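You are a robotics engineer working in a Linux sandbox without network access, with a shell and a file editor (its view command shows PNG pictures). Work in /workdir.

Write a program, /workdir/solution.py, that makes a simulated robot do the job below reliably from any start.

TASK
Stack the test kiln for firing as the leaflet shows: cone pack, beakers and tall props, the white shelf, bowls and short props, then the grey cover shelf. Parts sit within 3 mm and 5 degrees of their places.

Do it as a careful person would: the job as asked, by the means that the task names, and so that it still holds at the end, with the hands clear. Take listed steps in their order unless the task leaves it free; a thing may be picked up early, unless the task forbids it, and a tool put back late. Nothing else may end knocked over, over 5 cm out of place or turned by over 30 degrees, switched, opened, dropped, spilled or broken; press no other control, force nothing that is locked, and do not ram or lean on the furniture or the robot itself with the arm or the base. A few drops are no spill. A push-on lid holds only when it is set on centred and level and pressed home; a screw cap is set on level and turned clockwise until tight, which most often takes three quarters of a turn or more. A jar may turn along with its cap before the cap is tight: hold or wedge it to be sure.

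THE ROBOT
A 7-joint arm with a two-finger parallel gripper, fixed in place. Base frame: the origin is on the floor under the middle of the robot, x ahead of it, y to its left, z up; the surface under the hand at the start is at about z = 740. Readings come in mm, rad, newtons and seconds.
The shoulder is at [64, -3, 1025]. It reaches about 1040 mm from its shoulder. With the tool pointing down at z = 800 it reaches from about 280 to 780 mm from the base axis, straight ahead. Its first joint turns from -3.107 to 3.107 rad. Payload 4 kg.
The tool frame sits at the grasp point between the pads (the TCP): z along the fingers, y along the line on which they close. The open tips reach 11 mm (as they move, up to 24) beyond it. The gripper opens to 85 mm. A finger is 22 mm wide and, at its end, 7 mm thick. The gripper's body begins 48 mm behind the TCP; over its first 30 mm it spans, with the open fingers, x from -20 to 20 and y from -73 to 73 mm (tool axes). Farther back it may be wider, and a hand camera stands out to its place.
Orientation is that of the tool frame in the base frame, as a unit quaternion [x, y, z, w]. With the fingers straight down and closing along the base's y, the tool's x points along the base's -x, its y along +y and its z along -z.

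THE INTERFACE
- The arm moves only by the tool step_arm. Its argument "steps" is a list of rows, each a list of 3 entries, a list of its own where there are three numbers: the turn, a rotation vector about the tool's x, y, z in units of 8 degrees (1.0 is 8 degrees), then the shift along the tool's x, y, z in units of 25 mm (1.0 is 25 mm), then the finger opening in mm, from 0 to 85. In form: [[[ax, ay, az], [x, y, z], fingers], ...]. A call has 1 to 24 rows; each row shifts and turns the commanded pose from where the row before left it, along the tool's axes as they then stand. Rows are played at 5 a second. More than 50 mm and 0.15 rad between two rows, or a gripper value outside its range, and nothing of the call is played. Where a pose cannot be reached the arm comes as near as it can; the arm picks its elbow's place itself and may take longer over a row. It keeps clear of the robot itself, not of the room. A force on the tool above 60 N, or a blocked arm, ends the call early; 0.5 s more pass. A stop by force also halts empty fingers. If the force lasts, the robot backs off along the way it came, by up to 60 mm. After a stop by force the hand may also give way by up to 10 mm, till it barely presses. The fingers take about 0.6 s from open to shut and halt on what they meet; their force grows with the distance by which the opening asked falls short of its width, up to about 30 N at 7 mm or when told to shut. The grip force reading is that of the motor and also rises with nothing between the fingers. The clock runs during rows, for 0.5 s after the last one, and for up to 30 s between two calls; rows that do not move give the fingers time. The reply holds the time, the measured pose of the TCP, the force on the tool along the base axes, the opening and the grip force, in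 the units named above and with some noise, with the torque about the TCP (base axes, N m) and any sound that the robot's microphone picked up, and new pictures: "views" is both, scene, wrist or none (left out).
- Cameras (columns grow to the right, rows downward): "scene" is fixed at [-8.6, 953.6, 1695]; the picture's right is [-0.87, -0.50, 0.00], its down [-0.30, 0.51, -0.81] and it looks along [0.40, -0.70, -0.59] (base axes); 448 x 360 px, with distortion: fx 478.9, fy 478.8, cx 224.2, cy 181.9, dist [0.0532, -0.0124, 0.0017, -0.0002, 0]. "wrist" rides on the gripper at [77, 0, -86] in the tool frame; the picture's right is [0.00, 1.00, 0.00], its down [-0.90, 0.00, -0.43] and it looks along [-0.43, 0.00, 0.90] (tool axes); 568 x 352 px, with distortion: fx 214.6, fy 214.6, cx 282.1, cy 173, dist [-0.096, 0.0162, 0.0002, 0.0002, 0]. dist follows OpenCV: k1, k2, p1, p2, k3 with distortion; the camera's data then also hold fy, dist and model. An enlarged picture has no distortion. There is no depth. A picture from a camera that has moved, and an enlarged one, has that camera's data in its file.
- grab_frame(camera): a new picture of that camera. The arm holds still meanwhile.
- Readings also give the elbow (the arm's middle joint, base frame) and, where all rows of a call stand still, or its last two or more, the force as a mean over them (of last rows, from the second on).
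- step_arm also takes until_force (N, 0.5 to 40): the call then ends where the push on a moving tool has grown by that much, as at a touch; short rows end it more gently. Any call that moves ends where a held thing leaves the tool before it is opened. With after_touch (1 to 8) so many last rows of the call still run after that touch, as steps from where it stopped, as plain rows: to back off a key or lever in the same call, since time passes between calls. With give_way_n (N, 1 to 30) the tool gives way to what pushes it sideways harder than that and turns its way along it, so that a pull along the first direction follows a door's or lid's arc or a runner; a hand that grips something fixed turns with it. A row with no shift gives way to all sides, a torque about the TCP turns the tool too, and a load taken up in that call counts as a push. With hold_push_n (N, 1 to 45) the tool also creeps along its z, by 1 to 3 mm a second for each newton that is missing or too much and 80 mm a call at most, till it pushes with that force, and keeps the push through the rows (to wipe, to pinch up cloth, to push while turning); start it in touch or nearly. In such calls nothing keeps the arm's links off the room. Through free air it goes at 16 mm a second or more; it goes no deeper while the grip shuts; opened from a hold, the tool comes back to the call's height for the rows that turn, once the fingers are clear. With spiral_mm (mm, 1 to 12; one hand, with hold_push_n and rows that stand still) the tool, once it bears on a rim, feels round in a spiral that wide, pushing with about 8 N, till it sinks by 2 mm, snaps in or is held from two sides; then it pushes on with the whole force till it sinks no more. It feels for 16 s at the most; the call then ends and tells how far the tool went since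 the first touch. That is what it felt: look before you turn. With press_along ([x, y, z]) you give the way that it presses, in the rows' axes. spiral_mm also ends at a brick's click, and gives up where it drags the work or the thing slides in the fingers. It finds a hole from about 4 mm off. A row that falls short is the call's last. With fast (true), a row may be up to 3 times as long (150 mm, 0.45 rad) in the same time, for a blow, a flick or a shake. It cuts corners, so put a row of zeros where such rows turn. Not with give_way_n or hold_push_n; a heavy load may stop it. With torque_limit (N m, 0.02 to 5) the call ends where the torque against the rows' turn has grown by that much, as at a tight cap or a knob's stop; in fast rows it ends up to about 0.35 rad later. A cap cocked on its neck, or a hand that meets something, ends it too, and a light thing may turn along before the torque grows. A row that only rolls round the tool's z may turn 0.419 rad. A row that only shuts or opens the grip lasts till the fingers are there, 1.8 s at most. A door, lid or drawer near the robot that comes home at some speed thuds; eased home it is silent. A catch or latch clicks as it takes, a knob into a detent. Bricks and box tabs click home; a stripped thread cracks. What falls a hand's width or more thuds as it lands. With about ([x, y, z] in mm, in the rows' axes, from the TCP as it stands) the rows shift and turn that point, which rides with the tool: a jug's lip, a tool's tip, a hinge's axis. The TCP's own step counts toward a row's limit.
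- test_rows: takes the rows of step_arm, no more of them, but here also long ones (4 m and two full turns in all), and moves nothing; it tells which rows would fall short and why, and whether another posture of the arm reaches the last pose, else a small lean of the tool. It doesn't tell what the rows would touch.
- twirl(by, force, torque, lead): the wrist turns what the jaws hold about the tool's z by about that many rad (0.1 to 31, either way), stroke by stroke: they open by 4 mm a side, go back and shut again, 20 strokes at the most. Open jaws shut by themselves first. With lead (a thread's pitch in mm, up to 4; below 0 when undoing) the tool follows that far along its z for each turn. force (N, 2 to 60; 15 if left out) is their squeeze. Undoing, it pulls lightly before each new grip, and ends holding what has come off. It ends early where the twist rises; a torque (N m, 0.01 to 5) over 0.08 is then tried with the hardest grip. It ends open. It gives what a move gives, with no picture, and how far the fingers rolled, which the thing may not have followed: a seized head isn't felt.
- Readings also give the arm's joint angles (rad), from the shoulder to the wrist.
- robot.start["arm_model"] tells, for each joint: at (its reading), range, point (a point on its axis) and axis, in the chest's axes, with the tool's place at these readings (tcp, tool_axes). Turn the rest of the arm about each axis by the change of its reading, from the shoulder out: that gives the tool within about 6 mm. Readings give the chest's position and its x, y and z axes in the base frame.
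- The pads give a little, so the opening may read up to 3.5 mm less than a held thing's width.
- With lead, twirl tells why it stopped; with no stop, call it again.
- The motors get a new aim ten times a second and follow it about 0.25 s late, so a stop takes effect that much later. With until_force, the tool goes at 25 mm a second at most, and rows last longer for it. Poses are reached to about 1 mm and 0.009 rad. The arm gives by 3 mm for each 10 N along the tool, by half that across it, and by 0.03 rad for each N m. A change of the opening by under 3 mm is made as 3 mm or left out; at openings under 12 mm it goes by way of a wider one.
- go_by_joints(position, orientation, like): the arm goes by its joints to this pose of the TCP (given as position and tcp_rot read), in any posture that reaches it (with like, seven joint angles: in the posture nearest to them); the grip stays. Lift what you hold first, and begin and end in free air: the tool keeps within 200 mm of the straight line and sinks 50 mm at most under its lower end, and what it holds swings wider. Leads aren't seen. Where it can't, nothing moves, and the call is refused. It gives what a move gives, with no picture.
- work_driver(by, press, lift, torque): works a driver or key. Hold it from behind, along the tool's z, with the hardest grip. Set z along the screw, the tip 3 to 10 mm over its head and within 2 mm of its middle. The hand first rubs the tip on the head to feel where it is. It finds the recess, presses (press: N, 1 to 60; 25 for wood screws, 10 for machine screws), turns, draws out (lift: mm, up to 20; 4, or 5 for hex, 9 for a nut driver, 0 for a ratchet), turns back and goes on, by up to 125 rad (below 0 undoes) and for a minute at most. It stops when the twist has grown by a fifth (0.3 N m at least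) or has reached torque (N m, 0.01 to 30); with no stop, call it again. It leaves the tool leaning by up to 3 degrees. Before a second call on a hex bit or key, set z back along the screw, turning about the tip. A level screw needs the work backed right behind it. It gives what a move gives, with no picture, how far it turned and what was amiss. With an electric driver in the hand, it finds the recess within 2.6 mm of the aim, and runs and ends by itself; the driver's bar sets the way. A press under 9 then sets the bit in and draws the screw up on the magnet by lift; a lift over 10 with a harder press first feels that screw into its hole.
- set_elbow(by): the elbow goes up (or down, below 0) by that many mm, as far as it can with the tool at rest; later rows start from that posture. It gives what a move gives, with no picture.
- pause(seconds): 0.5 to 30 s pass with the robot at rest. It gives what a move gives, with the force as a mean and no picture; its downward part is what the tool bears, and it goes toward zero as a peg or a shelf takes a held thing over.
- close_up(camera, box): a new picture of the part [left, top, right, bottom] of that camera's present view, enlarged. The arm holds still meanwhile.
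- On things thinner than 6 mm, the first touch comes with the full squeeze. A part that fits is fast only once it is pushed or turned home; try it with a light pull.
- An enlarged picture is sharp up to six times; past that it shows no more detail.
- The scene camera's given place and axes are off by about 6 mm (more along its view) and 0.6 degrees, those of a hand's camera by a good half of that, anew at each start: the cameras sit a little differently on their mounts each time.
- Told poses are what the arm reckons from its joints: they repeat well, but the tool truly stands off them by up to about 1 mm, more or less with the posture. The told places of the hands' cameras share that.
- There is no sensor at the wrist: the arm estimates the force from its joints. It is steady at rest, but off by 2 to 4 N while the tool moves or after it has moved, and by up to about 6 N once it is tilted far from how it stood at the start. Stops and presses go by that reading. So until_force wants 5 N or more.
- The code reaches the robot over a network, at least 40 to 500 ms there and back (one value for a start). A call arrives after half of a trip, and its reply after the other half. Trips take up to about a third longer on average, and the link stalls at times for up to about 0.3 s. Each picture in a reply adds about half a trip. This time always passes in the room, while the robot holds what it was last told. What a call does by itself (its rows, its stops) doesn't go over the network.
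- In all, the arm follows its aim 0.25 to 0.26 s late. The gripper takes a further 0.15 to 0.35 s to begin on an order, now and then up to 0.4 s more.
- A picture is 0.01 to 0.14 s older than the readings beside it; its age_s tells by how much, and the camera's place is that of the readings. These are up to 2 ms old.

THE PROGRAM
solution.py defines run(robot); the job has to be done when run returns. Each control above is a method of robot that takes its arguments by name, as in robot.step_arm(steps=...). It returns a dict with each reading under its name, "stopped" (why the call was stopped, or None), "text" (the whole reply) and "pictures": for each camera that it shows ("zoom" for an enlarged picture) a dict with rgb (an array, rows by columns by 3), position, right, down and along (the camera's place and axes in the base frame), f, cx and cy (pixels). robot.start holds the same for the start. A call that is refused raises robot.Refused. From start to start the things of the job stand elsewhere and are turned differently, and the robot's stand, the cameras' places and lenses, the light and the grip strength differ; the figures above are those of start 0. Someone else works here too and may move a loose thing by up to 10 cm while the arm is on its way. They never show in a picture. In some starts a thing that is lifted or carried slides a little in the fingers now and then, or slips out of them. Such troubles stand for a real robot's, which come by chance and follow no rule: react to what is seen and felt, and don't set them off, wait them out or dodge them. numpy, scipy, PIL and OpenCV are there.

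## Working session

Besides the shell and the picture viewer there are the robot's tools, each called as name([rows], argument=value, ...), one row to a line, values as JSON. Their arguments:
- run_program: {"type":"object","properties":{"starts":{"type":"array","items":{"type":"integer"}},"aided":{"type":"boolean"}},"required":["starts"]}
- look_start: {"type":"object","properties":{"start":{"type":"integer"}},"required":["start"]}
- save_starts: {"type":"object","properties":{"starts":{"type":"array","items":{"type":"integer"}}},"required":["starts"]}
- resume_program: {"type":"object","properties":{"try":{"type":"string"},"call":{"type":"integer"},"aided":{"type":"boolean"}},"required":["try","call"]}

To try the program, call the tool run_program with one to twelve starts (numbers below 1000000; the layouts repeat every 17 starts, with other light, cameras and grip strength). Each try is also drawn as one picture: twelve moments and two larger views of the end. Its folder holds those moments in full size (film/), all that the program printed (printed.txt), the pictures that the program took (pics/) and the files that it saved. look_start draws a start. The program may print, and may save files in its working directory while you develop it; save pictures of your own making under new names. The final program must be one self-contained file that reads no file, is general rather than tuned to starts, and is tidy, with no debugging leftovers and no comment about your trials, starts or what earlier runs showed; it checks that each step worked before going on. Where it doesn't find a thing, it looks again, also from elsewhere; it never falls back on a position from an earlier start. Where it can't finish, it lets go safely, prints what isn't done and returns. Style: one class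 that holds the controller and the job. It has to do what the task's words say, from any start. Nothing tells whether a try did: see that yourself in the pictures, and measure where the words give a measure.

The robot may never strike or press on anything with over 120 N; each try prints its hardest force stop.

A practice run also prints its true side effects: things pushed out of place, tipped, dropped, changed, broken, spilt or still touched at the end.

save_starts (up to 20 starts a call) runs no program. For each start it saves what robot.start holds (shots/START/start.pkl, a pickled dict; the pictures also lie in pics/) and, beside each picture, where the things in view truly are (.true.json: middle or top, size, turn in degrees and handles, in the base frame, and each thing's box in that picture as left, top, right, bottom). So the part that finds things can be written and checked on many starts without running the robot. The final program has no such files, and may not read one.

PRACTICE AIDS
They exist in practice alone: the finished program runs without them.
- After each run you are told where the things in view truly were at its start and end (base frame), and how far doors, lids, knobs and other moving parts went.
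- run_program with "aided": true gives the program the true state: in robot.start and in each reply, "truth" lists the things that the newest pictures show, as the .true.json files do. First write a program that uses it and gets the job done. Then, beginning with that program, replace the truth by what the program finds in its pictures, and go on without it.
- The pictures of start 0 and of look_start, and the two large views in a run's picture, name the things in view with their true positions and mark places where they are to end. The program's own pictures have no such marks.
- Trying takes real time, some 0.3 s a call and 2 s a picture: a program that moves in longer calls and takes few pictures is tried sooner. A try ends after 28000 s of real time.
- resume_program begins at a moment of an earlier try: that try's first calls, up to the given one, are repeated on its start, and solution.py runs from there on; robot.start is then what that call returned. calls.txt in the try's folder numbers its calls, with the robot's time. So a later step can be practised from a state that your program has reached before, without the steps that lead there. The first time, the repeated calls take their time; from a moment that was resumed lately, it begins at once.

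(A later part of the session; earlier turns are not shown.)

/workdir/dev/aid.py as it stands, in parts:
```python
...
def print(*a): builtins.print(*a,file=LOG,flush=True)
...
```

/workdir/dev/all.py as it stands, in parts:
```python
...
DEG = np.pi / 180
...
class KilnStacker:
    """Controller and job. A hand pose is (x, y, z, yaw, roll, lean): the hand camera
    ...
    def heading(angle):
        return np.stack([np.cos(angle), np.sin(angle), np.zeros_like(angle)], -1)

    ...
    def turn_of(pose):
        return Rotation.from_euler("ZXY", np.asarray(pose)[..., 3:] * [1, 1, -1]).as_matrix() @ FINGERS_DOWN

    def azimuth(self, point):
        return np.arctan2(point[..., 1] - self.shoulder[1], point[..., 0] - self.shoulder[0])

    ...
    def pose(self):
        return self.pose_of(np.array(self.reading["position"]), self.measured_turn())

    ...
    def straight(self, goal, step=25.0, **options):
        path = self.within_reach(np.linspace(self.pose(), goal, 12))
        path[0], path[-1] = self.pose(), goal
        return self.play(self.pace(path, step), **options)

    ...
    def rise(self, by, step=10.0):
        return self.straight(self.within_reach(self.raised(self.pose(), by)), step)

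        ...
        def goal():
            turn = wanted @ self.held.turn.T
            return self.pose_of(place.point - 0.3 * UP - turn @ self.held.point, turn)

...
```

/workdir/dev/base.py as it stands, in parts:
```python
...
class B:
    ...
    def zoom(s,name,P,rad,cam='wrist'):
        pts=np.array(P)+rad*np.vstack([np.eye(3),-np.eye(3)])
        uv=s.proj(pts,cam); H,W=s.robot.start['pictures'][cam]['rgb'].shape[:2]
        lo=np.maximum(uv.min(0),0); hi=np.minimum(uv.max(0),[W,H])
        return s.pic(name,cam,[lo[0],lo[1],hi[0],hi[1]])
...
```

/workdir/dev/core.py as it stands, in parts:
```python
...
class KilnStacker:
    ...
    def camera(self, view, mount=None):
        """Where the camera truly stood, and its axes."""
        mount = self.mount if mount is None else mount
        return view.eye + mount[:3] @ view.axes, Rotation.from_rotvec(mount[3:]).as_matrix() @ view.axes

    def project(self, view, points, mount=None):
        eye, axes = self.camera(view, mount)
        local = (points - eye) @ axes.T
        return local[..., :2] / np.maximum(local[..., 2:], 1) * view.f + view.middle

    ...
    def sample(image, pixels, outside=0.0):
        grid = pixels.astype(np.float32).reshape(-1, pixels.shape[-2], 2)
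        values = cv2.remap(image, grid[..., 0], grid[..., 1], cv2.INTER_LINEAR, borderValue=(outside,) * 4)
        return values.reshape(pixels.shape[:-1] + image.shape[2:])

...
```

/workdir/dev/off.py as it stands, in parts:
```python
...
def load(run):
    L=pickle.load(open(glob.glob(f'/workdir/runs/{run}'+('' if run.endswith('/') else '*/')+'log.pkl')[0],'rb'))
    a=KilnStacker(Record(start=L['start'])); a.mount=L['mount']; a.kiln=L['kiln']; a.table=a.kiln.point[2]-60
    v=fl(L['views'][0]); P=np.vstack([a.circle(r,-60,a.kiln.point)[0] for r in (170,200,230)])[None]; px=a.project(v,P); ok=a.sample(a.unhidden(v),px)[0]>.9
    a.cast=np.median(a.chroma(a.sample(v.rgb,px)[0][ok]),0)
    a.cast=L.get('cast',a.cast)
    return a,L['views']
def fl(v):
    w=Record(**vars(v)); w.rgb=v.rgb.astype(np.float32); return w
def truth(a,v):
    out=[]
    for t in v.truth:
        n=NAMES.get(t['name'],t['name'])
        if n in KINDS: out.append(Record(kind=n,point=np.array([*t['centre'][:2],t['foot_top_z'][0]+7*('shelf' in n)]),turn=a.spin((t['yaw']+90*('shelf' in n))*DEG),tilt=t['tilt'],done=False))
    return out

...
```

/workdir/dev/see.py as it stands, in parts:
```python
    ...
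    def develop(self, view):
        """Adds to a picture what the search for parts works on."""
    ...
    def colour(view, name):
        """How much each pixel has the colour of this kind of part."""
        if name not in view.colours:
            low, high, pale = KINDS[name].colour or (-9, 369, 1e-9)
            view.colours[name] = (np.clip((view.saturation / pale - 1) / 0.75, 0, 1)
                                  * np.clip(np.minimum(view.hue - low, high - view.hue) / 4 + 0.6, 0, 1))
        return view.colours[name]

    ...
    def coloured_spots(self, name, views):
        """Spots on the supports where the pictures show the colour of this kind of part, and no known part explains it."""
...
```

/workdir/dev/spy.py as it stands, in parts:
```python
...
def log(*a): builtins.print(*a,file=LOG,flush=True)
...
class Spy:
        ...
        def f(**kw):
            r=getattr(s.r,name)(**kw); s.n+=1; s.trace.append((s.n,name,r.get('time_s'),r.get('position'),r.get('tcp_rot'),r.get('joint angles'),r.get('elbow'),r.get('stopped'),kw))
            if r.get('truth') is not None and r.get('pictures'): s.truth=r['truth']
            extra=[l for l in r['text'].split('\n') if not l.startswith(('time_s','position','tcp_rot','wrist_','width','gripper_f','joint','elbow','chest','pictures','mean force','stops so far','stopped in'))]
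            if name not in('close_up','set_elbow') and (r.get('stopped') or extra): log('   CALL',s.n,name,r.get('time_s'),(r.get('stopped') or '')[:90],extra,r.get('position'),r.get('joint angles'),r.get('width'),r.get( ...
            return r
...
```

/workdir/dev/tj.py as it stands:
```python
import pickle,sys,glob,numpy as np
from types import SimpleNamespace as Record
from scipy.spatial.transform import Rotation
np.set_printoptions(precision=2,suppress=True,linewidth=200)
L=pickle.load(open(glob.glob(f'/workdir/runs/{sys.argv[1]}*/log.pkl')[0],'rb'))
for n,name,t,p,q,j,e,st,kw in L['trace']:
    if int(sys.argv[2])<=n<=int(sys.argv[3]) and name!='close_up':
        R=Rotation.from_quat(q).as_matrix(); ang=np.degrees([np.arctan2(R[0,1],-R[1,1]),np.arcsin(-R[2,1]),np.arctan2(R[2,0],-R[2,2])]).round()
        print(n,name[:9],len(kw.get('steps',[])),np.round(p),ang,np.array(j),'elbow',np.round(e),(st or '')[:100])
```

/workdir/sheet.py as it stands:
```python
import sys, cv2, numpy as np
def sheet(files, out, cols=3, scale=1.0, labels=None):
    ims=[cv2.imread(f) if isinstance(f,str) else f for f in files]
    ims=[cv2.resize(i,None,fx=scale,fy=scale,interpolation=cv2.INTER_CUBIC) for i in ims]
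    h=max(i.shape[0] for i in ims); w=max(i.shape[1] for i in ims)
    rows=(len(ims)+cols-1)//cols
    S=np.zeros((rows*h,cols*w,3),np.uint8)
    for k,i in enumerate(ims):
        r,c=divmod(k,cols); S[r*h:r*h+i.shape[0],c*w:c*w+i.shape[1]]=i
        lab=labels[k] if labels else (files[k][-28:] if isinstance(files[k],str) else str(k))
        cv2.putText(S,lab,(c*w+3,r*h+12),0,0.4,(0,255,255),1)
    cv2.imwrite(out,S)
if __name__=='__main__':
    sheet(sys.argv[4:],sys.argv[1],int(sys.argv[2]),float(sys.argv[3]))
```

```bash
cd /workdir; grep 'admit.*beaker' runs/020_start74/log.txt | head; cat > dev/g6.py <<'E'
exec(open('/workdir/dev/off.py').read())
import json
for run in sys.argv[1:]:
    a,V=load(run+'/'); S=[a.develop(fl(v)) for v in V if v.tag=='survey'][:6]; print(run,'cast',a.cast)
    T={}
    for v in S:
        for t in truth(a,v): T[t.kind,tuple(t.point[:2].round(-1))]=t
    for (k,_),t in T.items():
        if 'beaker' not in k: continue
        m=a.models[k]; P=m[:,:3]@t.turn.T+t.point; H=[];Sa=[]
        for v in S:
            eye=a.camera(v)[0]; fc=(((m[:,9:12]@t.turn.T)*(eye-P)).sum(1)>.4*np.linalg.norm(eye-t.point)); px=a.project(v,P[fc]); ok=a.sample(v.clear,px)>.9
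            H+=list(a.sample(v.hue,px)[ok]); Sa+=list(a.sample(v.saturation,px)[ok])
        print('  ',k,np.percentile(H,[15,50,85]).round(),np.percentile(Sa,[15,50,85]))
E
python3 dev/g6.py 020_start74 020_start67; python3 - <<'E'
import sys,glob,cv2
sys.path.insert(0,'/workdir'); from sheet import sheet
F=sorted(glob.glob('/workdir/runs/019_start74/pics/*zoom.png'))
sheet([cv2.imread(f) for f in [F[0]]+F[8:14]+F[18:20]],'/workdir/v/a.png',3,0.75,[f[-12:] for f in [F[0]]+F[8:14]+F[18:20]])
E
```

```text
  30 admit True blue beaker [594.5 375.9 738.8] tilt 0 yaw 0 like 0.96/3.0
  30 admit True yellow beaker [451.9 253.5 738.8] tilt 0 yaw 0 like 0.90/3.0
  30 admit True green beaker [466.6  98.8 738.8] tilt 0 yaw 0 like 0.92/3.0
020_start74 cast [-0.02  0.04]
   blue beaker [220. 228. 233.] [0.28 0.48 0.99]
   green beaker [135. 139. 143.] [0.19 0.32 0.94]
   yellow beaker [76. 79. 84.] [0.42 0.77 1.72]
020_start67 cast [-0.01 -0.01]
   blue beaker [217. 224. 229.] [0.28 0.64 1.15]
   green beaker [139. 143. 156.] [0.19 0.39 0.71]
   yellow beaker [77. 81. 84.] [0.49 1.1  1.66]
```

View /workdir/v/a.png

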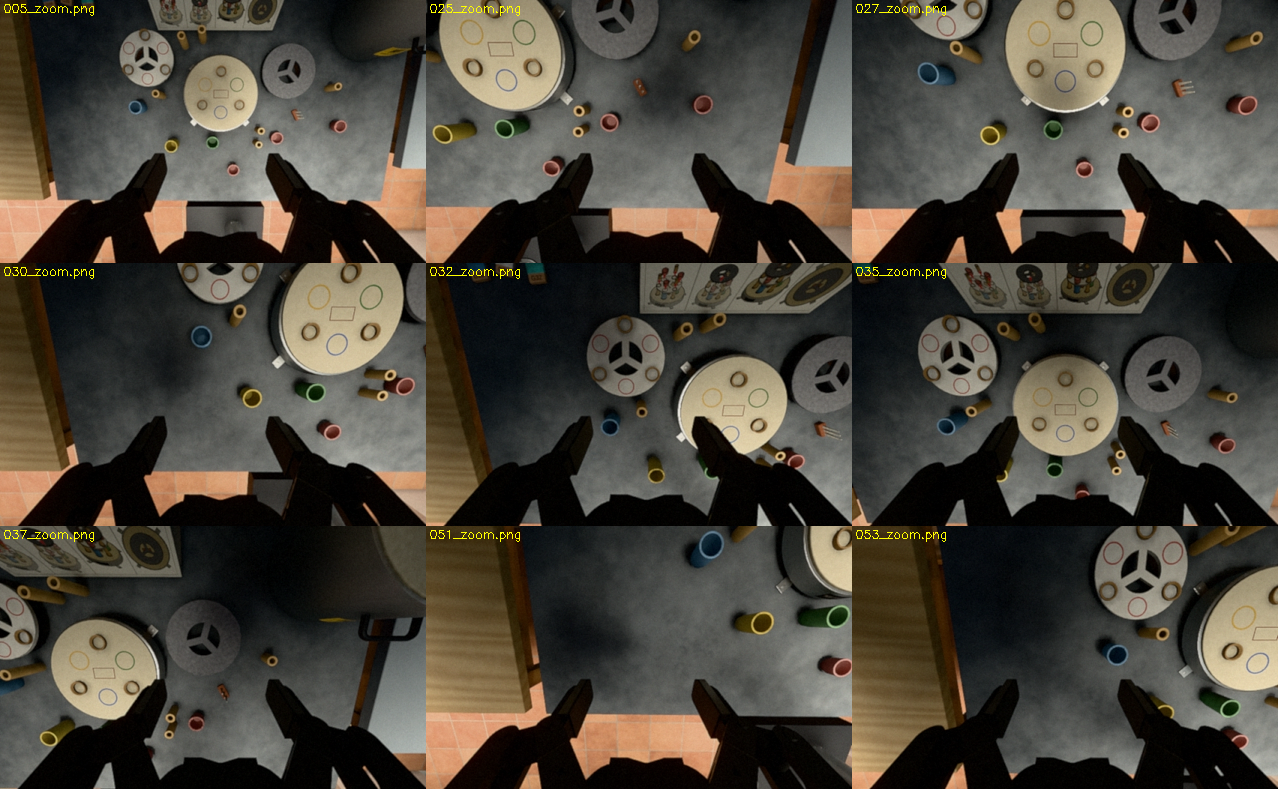

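```bash
cd /workdir; python3 dev/tj.py 020_start67 0 30; python3 - <<'E'
import pickle,glob,numpy as np
from types import SimpleNamespace as Record
for r in ('020_start67','020_start74'):
    L=pickle.load(open(f'/workdir/runs/{r}/log.pkl','rb')); s=L['start']; print(s['position'],s['joint angles'],s['arm_model']['range'],s['chest position'], s['arm_model']['point'][0]); print(L['trace'][:2])
E
```

```text
1 step_arm 7 [ 475. -262. 1140.] [180.  -0.   0.] [-0.27  0.46  0.57  1.   -0.25  1.74 -2.39] elbow [ 243.  -56. 1399.] 
2 go_by_joi 0 [ 464. -220. 1180.] [-29.  -0.  -0.] [-0.4   0.38  0.18  0.96 -0.07  1.81  0.05] elbow [ 201.  -66. 1416.] 
3 step_arm 8 [ 533. -110. 1194.] [ 0.  0. 18.] [-0.27  0.19  0.03  1.22 -0.1   1.43  0.29] elbow [ 137.  -27. 1438.] 
5 step_arm 11 [586. 110. 940.] [12. -0. 22.] [ 0.15  0.41 -0.08  1.78  0.07  0.56 -0.06] elbow [ 227.   20. 1411.] 
7 step_arm 7 [579. 243. 966.] [12. -0. 15.] [ 0.45  0.52 -0.04  1.46  0.12  0.91 -0.34] elbow [ 250.   85. 1391.] 
9 step_arm 9 [634. -12. 967.] [12. -0. 15.] [-0.12  0.52 -0.09  1.46 -0.02  0.91  0.26] elbow [ 267.  -30. 1390.] 
11 step_arm 17 [629. 130. 944.] [-83.   0.   8.] [ 0.49  0.76  0.41  1.1  -0.14  1.33 -1.6 ] elbow [ 321.  132. 1327.] 
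13 step_arm 17 [632. 121. 924.] [12.  1.  0.] [ 0.17  0.75 -0.06  1.14  0.03  1.25 -0.01] elbow [ 344.   44. 1332.] 
15 step_arm 17 [633. 110. 944.] [107.   0.   7.] [-0.11  0.81 -0.5   1.07  0.23  1.34  1.55] elbow [ 359.  -38. 1319.] 
17 step_arm 17 [562. 106. 883.] [12.  0. 38.] [-0.01  0.46 -0.27  2.22 -0.51 -0.21  0.55] elbow [ 244.   -7. 1403.] 
19 step_arm 11 [ 474. -179. 1027.] [ 0.  0. 14.] [-0.28  0.21  0.26  1.72 -0.21  1.02  0.62] elbow [ 145.  -30. 1436.] 
21 step_arm 10 [ 476.  119. 1028.] [-0.  0. 14.] [ 0.35  0.16  0.02  1.77  0.09  0.98 -0.38] elbow [ 125.   18. 1440.] 
23 step_arm 10 [ 474.  400. 1027.] [ 0. -0. 14.] [ 0.86  0.54 -0.01  1.22  0.2   1.23 -0.92] elbow [ 205.  161. 1386.] 
25 step_arm 9 [ 694.  349. 1027.] [-0.  0. 14.] [ 0.56  1.    0.    0.33  0.13  1.61 -0.54] elbow [ 364.  183. 1251.] 
27 step_arm 9 [ 694.  120. 1028.] [ 0. -0. 14.] [ 0.19  0.67 -0.04  0.99  0.08  1.25 -0.24] elbow [ 316.   44. 1356.] 
29 step_arm 10 [ 694. -150. 1028.] [-0.  0. 14.] [-0.3   0.69 -0.07  0.96 -0.01  1.26  0.25] elbow [ 313.  -83. 1350.] 
[475.4, -262.1, 1004.5] [-0.227, 0.494, 0.548, 1.398, -0.258, 1.321, -2.354] [[-3.05433, 3.05433], [-2.19911, 2.19911], [-3.05433, 3.05433], [0.03491, 2.53073], [-3.05433, 3.05433], [-2.04204, 2.04204], [-3.05433, 3.05433]] [-0.0, 0.2, 1024.9] [60.0, 0.0, -128.4]
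[(1, 'step_arm', 2.1, [475.2, -262.5, 1139.8], [0.0, 1.0, 0.0, 0.0], [-0.265, 0.464, 0.574, 1.002, -0.25, 1.737, -2.393], [243.0, -56.1, 1399.2], None, {'steps': [[[0.0, 0.0, 7.79607838602457e-16], [0.0, 0.0, -0.6775], 85.0], [[0.0, 0.0, 0.0], [0.0, 0.0, -1.355], 85.0], [[0.0, 0.0, 0.0], [0.0, 0.0, -1.355], 85.0], [[0.0, 0.0, 0.0], [0.0, 0.0, -1.355], 85.0], [[0.0, 0.0, 0.0], [0.0, 0.0, -0.6775], 85.0], [[0.0, 0.0, 0.0], [0.0, 0.0, 0.0], 85.0], [[0.0, 0.0, 0.0], [0.0, 0.0, 0.0], 85.0]]}), (2, 'go_by_joints', 10.0, [463.6, -220.0, 1180.3], [0.969, -0.247, -0.001, 0.0], [-0.401, 0.375, 0.18, 0.963, -0.066, 1.812, 0.054], [201.1, -66.1, 1415.7], None, {'position': [463.6879784695715, -220.3357477579334, 1180.0], 'orientation': [0.9689124217106447, -0.2474039592545229, 0.0, 0.0], 'like': [-0.5, 0.3, 0.0, 1.2, 0.0, 1.6, 0.0]})]
[426.8, 170.5, 1060.0] [-0.009, 0.286, -0.588, 1.529, 0.159, 1.377, 2.546] [[-3.05433, 3.05433], [-2.19911, 2.19911], [-3.05433, 3.05433], [0.03491, 2.53073], [-3.05433, 3.05433], [-2.04204, 2.04204], [-3.05433, 3.05433]] [0.2, 0.2, 1024.7] [60.0, 0.0, -128.4]
[(1, 'step_arm', 1.8, [426.4, 170.6, 1140.2], [0.001, 1.0, 0.0, -0.001], [0.003, 0.267, -0.597, 1.293, 0.147, 1.627, 2.564], [167.2, -5.9, 1432.0], None, {'steps': [[[2.1931605376481914e-18, -3.068740045300459e-18, -1.0932367184835163e-15], [0.0010666613333599941, -2.1333226667199884e-06, -0.5333322666719972], 85.0], [[0.0, 0.0, 0.0], [0.0021333226667200056, -4.266645333440015e-06, -1.0666645333440032], 85.0], [[0.0, 0.0, 0.0], [0.0021333226667200056, -4.266645333440015e-06, -1.0666645333440032], 85.0], [[0.0, 0.0, 0.0], [0.0010666613333599937, -2.1333226667199893e-06, -0.5333322666719971], 85.0], [[0.0, 0.0, 0.0], [0.0, 0.0, 0.0], 85.0], [[0.0, 0.0, 0.0], [0.0, 0.0, 0.0], 85.0]]}), (2, 'go_by_joints',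 9.9, [477.7, 194.1, 1179.8], [0.976, 0.216, -0.001, -0.003], [0.426, 0.377, -0.005, 0.956, -0.003, 1.808, 0.003], [203.1, 59.1, 1416.0], None, {'position': [477.38375540448334, 193.99812751059335, 1180.0], 'orientation': [0.9764530729638397, 0.2157299151705081, 0.0, 0.0], 'like': [0.4348785701832128, 0.3, 0.0, 1.2, 0.0, 1.6, 0.0]})]
```

```bash
cd /workdir; cat > dev/g7.py <<'E'
exec(open('/workdir/dev/off.py').read())
a,V=load('020_start74/'); S=[a.develop(fl(v)) for v in V if v.tag=='survey'][:6]
print([s.round().tolist() for s in a.coloured_spots('blue beaker',S)])
ims=[]
for k in (2,3,4):
    v=S[k]; c=a.colour(v,'blue beaker'); ims+=[v.rgb[...,::-1].astype(np.uint8),cv2.cvtColor((c*255).astype(np.uint8),cv2.COLOR_GRAY2BGR),cv2.cvtColor(np.clip(c*v.saturation*255,0,255).astype(np.uint8),cv2.COLOR_GRAY2BGR)]
sheet(ims,'/workdir/v/a.png',3,0.75,['']*9)
E
python3 dev/g7.py
```

```text
[[588.0, 374.0, 739.0], [603.0, 731.0, 739.0], [627.0, 689.0, 739.0], [630.0, 722.0, 739.0], [651.0, 740.0, 739.0], [663.0, 695.0, 739.0], [672.0, 722.0, 739.0], [678.0, 671.0, 739.0], [684.0, 632.0, 739.0], [690.0, 701.0, 739.0], [693.0, 740.0, 739.0], [702.0, 653.0, 739.0]]
```

View /workdir/v/a.png

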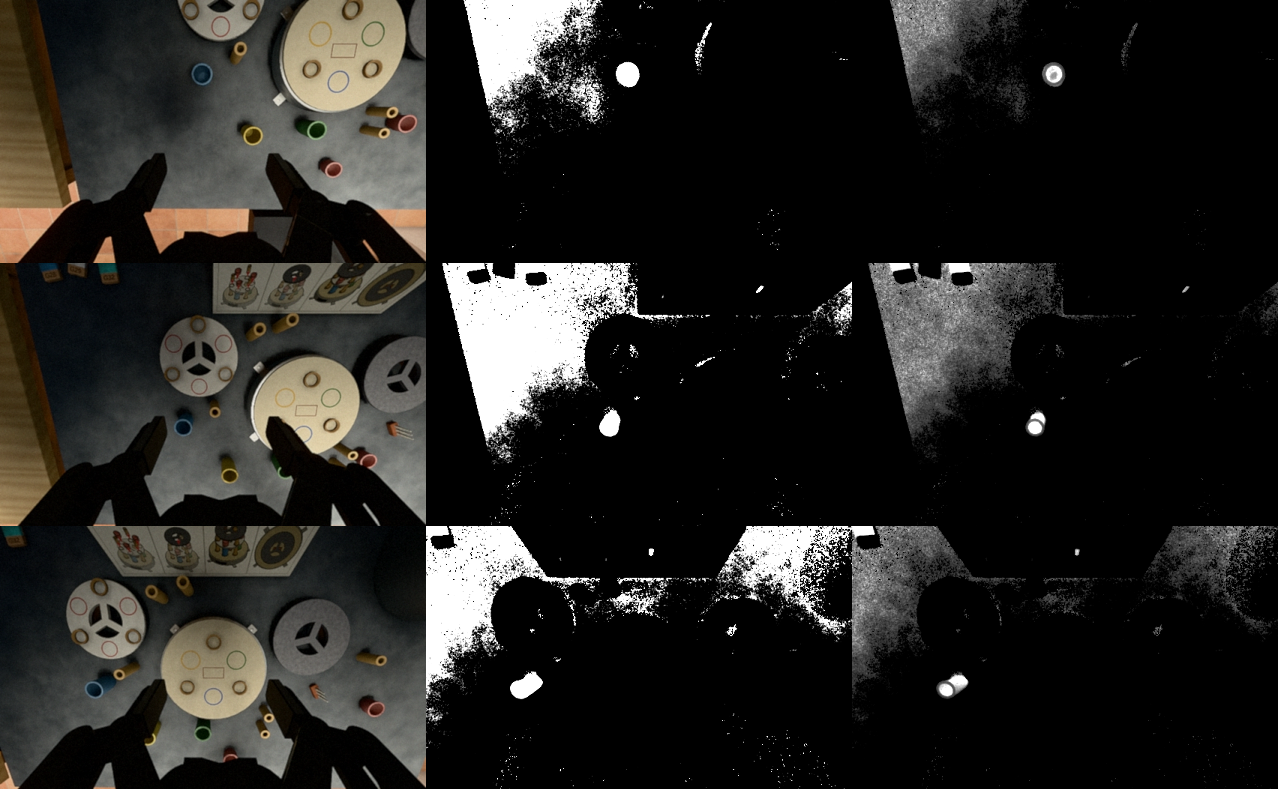

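```bash
cd /workdir; python3 dev/tj.py 020_start67 30 70 | cut -c1-150; python3 dev/tj.py 020_start74 5 40 | cut -c1-150
```

```text
31 step_arm 8 [ 673. -290.  861.] [-31.   0.  14.] [-0.39  0.87  0.09  1.15 -0.06  0.88 -0.07] elbow [ 355. -127. 1297.] 
33 step_arm 7 [ 599. -409.  860.] [-32.  -0.  14.] [-0.64  0.86  0.05  1.17 -0.08  0.87  0.16] elbow [ 313. -194. 1299.] 
35 step_arm 20 [ 689. -359.  818.] [-109.    0.   50.] [-0.05  1.44  0.83  0.44  0.05  1.43 -1.68] elbow [ 477.  -27. 1074.] 
36 step_arm 3 [ 689. -359.  819.] [-109.    0.   50.] [-0.04  1.44  0.83  0.44  0.05  1.43 -1.68] elbow [ 477.  -27. 1075.] 
39 step_arm 14 [ 688. -359.  767.] [-110.   -0.   50.] [-0.06  1.53  0.82  0.39  0.04  1.42 -1.73] elbow [ 479.  -34. 1039.] 
40 step_arm 3 [ 688. -359.  767.] [-110.   -0.   50.] [-0.06  1.52  0.82  0.39  0.04  1.42 -1.73] elbow [ 479.  -34. 1039.] 
41 step_arm 6 [ 689. -359.  787.] [-110.   -0.   50.] [-0.06  1.49  0.82  0.41  0.05  1.43 -1.71] elbow [ 479.  -32. 1053.] 
42 set_elbow 0 [ 689. -359.  787.] [-110.   -0.   50.] [-0.12  1.46  0.41  0.4   0.46  1.45 -1.8 ] elbow [ 475.  -56. 1068.] 
43 step_arm 24 [695. -51. 958.] [17.  0. 50.] [ 0.24  0.64  0.8   1.89  1.37 -0.87 -1.17] elbow [ 308.   54. 1361.] 
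44 step_arm 16 [637.  99. 857.] [90.  0. 50.] [ 0.04  1.04  0.55  1.28  1.9  -1.57 -0.74] elbow [ 424.    6. 1236.] 
47 step_arm 10 [639. 100. 827.] [90.  0. 50.] [ 0.03  1.09  0.53  1.29  1.87 -1.54 -0.71] elbow [ 434.    4. 1218.] 
48 step_arm 3 [640. 100. 826.] [90.  0. 50.] [ 0.03  1.09  0.53  1.29  1.87 -1.54 -0.71] elbow [ 434.    5. 1218.] 
49 step_arm 9 [639. 100. 892.] [90.  0. 50.] [ 0.04  0.99  0.57  1.27  1.9  -1.61 -0.8 ] elbow [ 413.   10. 1254.] 
51 step_arm 15 [506. 445. 824.] [40. -0.  0.] [ 1.25  1.3   1.46  1.07  1.86 -1.6  -2.63] elbow [ 197.  384. 1131.] 
52 step_arm 3 [506. 445. 825.] [40. -0.  0.] [ 1.25  1.3   1.46  1.07  1.86 -1.6  -2.64] elbow [ 197.  384. 1131.] 
55 step_arm 10 [507. 444. 794.] [40. -0.  0.] [ 1.26  1.34  1.43  1.1   1.84 -1.55 -2.62] elbow [ 197.  388. 1115.] 
56 step_arm 3 [507. 444. 794.] [40. -0.  0.] [ 1.26  1.34  1.43  1.1   1.84 -1.55 -2.62] elbow [ 197.  388. 1115.] 
57 step_arm 6 [507. 445. 815.] [40. -0.  0.] [ 1.25  1.31  1.44  1.08  1.86 -1.58 -2.63] elbow [ 198.  384. 1127.] 
58 set_elbow 0 [507. 444. 814.] [40. -0.  0.] [ 1.23  1.24  1.29  1.08  2.   -1.49 -2.66] elbow [ 202.  374. 1155.] 
59 step_arm 18 [575. 120. 884.] [10.  0. -0.] [ 0.87  1.06  1.42  1.47  2.1  -1.49 -2.44] elbow [ 306.  277. 1225.] 
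62 step_arm 9 [574. 120. 854.] [10.  0.  0.] [ 0.88  1.09  1.39  1.52  2.06 -1.43 -2.4 ] elbow [ 309.  283. 1213.] 
63 step_arm 3 [574. 120. 854.] [10.  0.  0.] [ 0.88  1.09  1.39  1.52  2.06 -1.43 -2.4 ] elbow [ 309.  283. 1213.] 
64 step_arm 7 [575. 120. 899.] [10.  0.  0.] [ 0.88  1.03  1.42  1.47  2.12 -1.5  -2.44] elbow [ 300.  273. 1237.] 
66 set_elbow 0 [575. 120. 900.] [10.  0.  0.] [ 0.43  0.65  0.34  1.45  2.91 -1.07 -3.  ] elbow [ 296.  101. 1358.] 
67 step_arm 11 [427. 345. 824.] [40. -0.  0.] [ 1.23  0.82  0.81  1.63  2.46 -0.99 -2.63] elbow [ 170.  291. 1308.] 
68 step_arm 3 [427. 345. 825.] [40. -0.  0.] [ 1.23  0.82  0.81  1.63  2.46 -0.99 -2.63] elbow [ 170.  291. 1308.] 
70 step_arm 8 [427. 346. 941.] [40. -0. -0.] [ 1.31  0.7   0.98  1.48  2.56 -1.28 -2.71] elbow [ 139.  263. 1344.] 
5 step_arm 10 [601.  63. 942.] [ 7. -0. 22.] [ 0.15  0.42  0.06  1.77 -0.05  0.57  0.05] elbow [ 229.   21. 1409.] 
7 step_arm 7 [605. 194. 966.] [ 7. -0. 15.] [ 0.44  0.53  0.1   1.45  0.02  0.92 -0.25] elbow [ 254.   85. 1388.] 
9 step_arm 9 [633. -64. 967.] [ 7. -0. 15.] [-0.12  0.52  0.04  1.45 -0.11  0.92  0.33] elbow [ 268.  -31. 1390.] 
11 step_arm 17 [643.  76. 945.] [-88.   0.   8.] [ 0.45  0.79  0.55  1.09 -0.25  1.35 -1.53] elbow [ 334.  125. 1319.] 
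13 step_arm 17 [647.  67. 924.] [7. 0. 0.] [ 0.15  0.76  0.09  1.11 -0.07  1.26  0.04] elbow [ 349.   38. 1328.] 
15 step_arm 17 [643.  61. 944.] [102.  -0.   8.] [-0.14  0.79 -0.37  1.07  0.13  1.33  1.61] elbow [ 353.  -47. 1323.] 
17 step_arm 17 [575.  60. 886.] [ 7. -0. 38.] [-0.12  0.46 -0.3   2.2  -0.67 -0.21  0.71] elbow [ 243.  -27. 1403.] 
19 step_arm 11 [ 477. -231. 1027.] [ 0. -0. 14.] [-0.32  0.28  0.36  1.64 -0.29  1.06  0.78] elbow [ 171.  -43. 1428.] 
21 step_arm 10 [ 480.   68. 1027.] [ 0. -0. 14.] [ 0.33  0.14  0.15  1.8   0.03  0.96 -0.19] elbow [ 118.   14. 1441.] 
23 step_arm 10 [ 480.  349. 1027.] [-0.  0. 14.] [ 0.81  0.46  0.04  1.35  0.17  1.16 -0.84] elbow [ 192.  131. 1402.] 
25 step_arm 9 [ 699.  298. 1027.] [ 0. -0. 14.] [ 0.49  0.88  0.04  0.58  0.08  1.47 -0.47] elbow [ 349.  149. 1292.] 
27 step_arm 9 [ 697.   68. 1027.] [-0.  0. 14.] [ 0.12  0.65 -0.    1.03  0.03  1.22 -0.13] elbow [ 313.   24. 1360.] 
29 step_arm 10 [ 698. -201. 1027.] [-0.  0. 14.] [-0.36  0.74 -0.03  0.86 -0.06  1.31  0.35] elbow [ 323. -105. 1336.] 
31 step_arm 9 [ 548. -148.  860.] [-24.  -0.  14.] [-0.19  0.54  0.12  1.83 -0.05  0.53 -0.1 ] elbow [ 272.  -47. 1385.] 
33 step_arm 7 [ 491. -274.  860.] [-25.  -0.  14.] [-0.58  0.54  0.02  1.83 -0.09  0.54  0.24] elbow [ 239. -123. 1385.] 
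35 step_arm 12 [ 568. -232.  817.] [29. -0.  0.] [-0.53  0.82 -0.18  1.4   0.16  0.93  0.81] elbow [ 323. -160. 1312.] 
36 step_arm 3 [ 568. -232.  817.] [29. -0.  0.] [-0.53  0.82 -0.18  1.4   0.16  0.93  0.81] elbow [ 323. -160. 1312.] 
39 step_arm 14 [ 567. -232.  766.] [29.  0. -0.] [-0.52  0.9  -0.17  1.42  0.18  0.84  0.81] elbow [ 343. -170. 1286.] 
40 step_arm 3 [ 567. -232.  766.] [29.  0. -0.] [-0.52  0.9  -0.17  1.42  0.18  0.84  0.81] elbow [ 343. -170. 1286.] 
```

```bash
cd /workdir; cat > dev/x1.py <<'E'

import pickle
def run(robot):
    L=pickle.load(open('/workdir/dev/start67.pkl','rb'))
    real=robot.start
    class R:
        start=L; Refused=robot.Refused
        def __getattr__(s,n): return getattr(robot,n)
    a=KilnStacker(R()); a.reading=robot.pause(seconds=0.5)
    def show(t): print(t,a.reading['time_s'],np.round(a.pose()[:3]),np.degrees(a.pose()[3:]).round(),a.reading['joint angles'],a.reading['elbow'],[l[:150] for l in a.reading['text'].split('\n') if 'reach' in l])
    def go(goal,like):
        try:
            a.reading=robot.go_by_joints(position=goal[:3].tolist(), orientation=Rotation.from_matrix(a.turn_of(goal)).as_quat().tolist(),like=like); show('went'); return True
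        except robot.Refused as e: print('refused',e); return False
    show('begin')
    start=a.pose(); a.rise(max(0,a.table+400-start[2]),40); show('risen')
    outward=float(np.clip(a.azimuth(start),-.5,.5))
    plain=np.array([*(a.shoulder+460*a.heading(outward))[:2],a.table+440,outward,0,0]); like=[outward,.3,0,1.2,0,1.6,0]
    bent=np.array([*(a.shoulder+570*a.heading(outward))[:2],a.table+400,outward,0,50*DEG]); like2=[outward,0,0,2,0,.3,0]
    if go(plain,like): return
    if not go(bent,like2):
        a.straight(bent,40); show('stepped')
        go(bent,like2)
    go(plain,like)
E
python3 - <<'E'
import pickle
from types import SimpleNamespace as Record
L=pickle.load(open('/workdir/runs/020_start67/log.pkl','rb')); pickle.dump(L['start'],open('/workdir/dev/start67.pkl','wb'))
E
(grep -v '#DEV$' dev/all.py; cat dev/x1.py) > solution.py; tail -3 runs/020_start67/calls.txt
```

```text
166 296.1 s set_elbow
167 297.0 s step_arm
168 298.3 s step_arm
```

resume_program(try="020_start67", call=168)

```text
start 67: the program ran to its end; ended at 315 s after 3 calls; force stops 0; side effects: none; picture: runs/021_start67/film.png
truly, at the start (base frame, mm): tall kiln prop middle [578.0, -98.0, 777.0], turned -26.0 degrees; tall kiln prop middle [797.0, 106.0, 777.0], turned 52.0 degrees; tall kiln prop middle [534.0, 568.0, 777.0], turned -148.0 degrees; short kiln prop middle [656.0, -275.0, 765.0], turned 75.0 degrees; short kiln prop middle [413.0, 44.0, 765.0], turned 151.0 degrees; short kiln prop middle [577.0, -249.0, 765.0], turned -84.0 degrees; white kiln shelf middle [706.0, 449.0, 774.0], turned -56.0 degrees; grey cover shelf middle [743.0, -117.0, 771.0], turned -92.0 degrees; blue beaker middle [508.0, 445.0, 769.0], turned -50.0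 degrees; small pink bowl middle [360.0, -38.0, 756.0], turned -2.0 degrees; green beaker middle [414.0, 228.0, 769.0], turned 2.0 degrees; small pink bowl middle [490.0, -97.0, 756.0], turned 139.0 degrees; yellow beaker middle [428.0, 346.0, 769.0], turned -107.0 degrees; small pink bowl middle [472.0, -202.0, 756.0], turned -107.0 degrees; cone pack middle [684.0, -377.0, 763.0], turned 71.0 degrees; shelf rest middle [743.0, -117.0, 755.0], turned -92.0 degrees
truly, at the end (base frame, mm): tall kiln prop middle [603.0, 186.0, 837.0], turned 13.0 degrees; tall kiln prop middle [716.0, 120.0, 837.0], turned 51.0 degrees; tall kiln prop middle [602.0, 54.0, 837.0], turned 152.0 degrees; short kiln prop middle [656.0, -275.0, 765.0], turned 75.0 degrees; short kiln prop middle [413.0, 44.0, 765.0], turned 151.0 degrees; short kiln prop middle [577.0, -249.0, 765.0], turned -84.0 degrees; white kiln shelf middle [706.0, 449.0, 774.0], turned -56.0 degrees; grey cover shelf middle [743.0, -117.0, 771.0], turned -92.0 degrees; blue beaker middle [576.0, 120.0, 829.0], turned -80.0 degrees; small pink bowl middle [360.0, -38.0, 756.0], turned -2.0 degrees; green beaker middle [672.0, 64.0, 829.0], turned -39.0 degrees; small pink bowl middle [490.0, -97.0, 756.0], turned 139.0 degrees; yellow beaker middle [673.0, 175.0, 829.0], turned -120.0 degrees; small pink bowl middle [472.0, -202.0, 756.0], turned -107.0 degrees; cone pack middle [639.0, 119.0, 823.0], turned -90.0 degrees
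begin 299.6 [ 470.  154. 1053.] [-41.  10.  25.] [1.187, 1.4, 2.585, 1.838, 1.871, -2.046, -3.065] [231.1, 379.0, 1093.1] []
risen 300.7 [ 468.  151. 1077.] [-41.  10.  25.] [1.187, 1.344, 2.594, 1.787, 1.899, -2.051, -3.06] [230.2, 374.2, 1115.9] ['out of reach, approached as far as the arm can: row 2 (row 2: joint 6, 7 at its end (1 is at the shoulder); short by 20.0 mm and 0.0 rad)']
went 315.1 [ 490.  162. 1180.] [21. -0. -0.] [0.358, 0.374, -0.002, 0.963, 0.005, 1.803, 0.002] [205.8, 48.9, 1417.2] []
```

resume_program(try="020_start67", call=50)

```text
start 67: the program ran to its end; ended at 117 s after 3 calls; force stops 0; side effects: none; picture: runs/022_start67/film.png
truly, at the start (base frame, mm): tall kiln prop middle [578.0, -98.0, 777.0], turned -26.0 degrees; tall kiln prop middle [797.0, 106.0, 777.0], turned 52.0 degrees; tall kiln prop middle [534.0, 568.0, 777.0], turned -148.0 degrees; short kiln prop middle [656.0, -275.0, 765.0], turned 75.0 degrees; short kiln prop middle [413.0, 44.0, 765.0], turned 151.0 degrees; short kiln prop middle [577.0, -249.0, 765.0], turned -84.0 degrees; white kiln shelf middle [706.0, 449.0, 774.0], turned -56.0 degrees; grey cover shelf middle [743.0, -117.0, 771.0], turned -92.0 degrees; blue beaker middle [508.0, 445.0, 769.0], turned -50.0 degrees; small pink bowl middle [360.0, -38.0, 756.0], turned -2.0 degrees; green beaker middle [414.0, 228.0, 769.0], turned 2.0 degrees; small pink bowl middle [490.0, -97.0, 756.0], turned 139.0 degrees; yellow beaker middle [428.0, 346.0, 769.0], turned -107.0 degrees; small pink bowl middle [472.0, -202.0, 756.0], turned -107.0 degrees; cone pack middle [684.0, -377.0, 763.0], turned 71.0 degrees; shelf rest middle [743.0, -117.0, 755.0], turned -92.0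 degrees
truly, at the end (base frame, mm): tall kiln prop middle [578.0, -98.0, 777.0], turned -26.0 degrees; tall kiln prop middle [797.0, 106.0, 777.0], turned 52.0 degrees; tall kiln prop middle [534.0, 568.0, 777.0], turned -148.0 degrees; short kiln prop middle [656.0, -275.0, 765.0], turned 75.0 degrees; short kiln prop middle [413.0, 44.0, 765.0], turned 151.0 degrees; short kiln prop middle [577.0, -249.0, 765.0], turned -84.0 degrees; white kiln shelf middle [706.0, 449.0, 774.0], turned -56.0 degrees; grey cover shelf middle [743.0, -117.0, 771.0], turned -92.0 degrees; blue beaker middle [508.0, 445.0, 769.0], turned -50.0 degrees; small pink bowl middle [360.0, -38.0, 756.0], turned -2.0 degrees; green beaker middle [414.0, 228.0, 769.0], turned 2.0 degrees; small pink bowl middle [490.0, -97.0, 756.0], turned 139.0 degrees; yellow beaker middle [428.0, 346.0, 769.0], turned -107.0 degrees; small pink bowl middle [472.0, -202.0, 756.0], turned -107.0 degrees; cone pack middle [639.0, 119.0, 823.0], turned -90.0 degrees
begin 100.5 [639. 100. 892.] [90.  0. 50.] [0.045, 0.988, 0.571, 1.272, 1.902, -1.611, -0.798] [413.1, 9.9, 1254.0] []
risen 103.1 [ 639.  101. 1140.] [90.  0. 50.] [-0.009, 0.752, 0.572, 0.86, 1.929, -1.92, -1.319] [350.2, -8.8, 1328.9] []
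went 116.9 [ 513.   79. 1180.] [10. -0. -0.] [0.262, 0.375, 0.157, 0.963, -0.054, 1.808, 0.044] [210.8, 34.9, 1416.2] []
```

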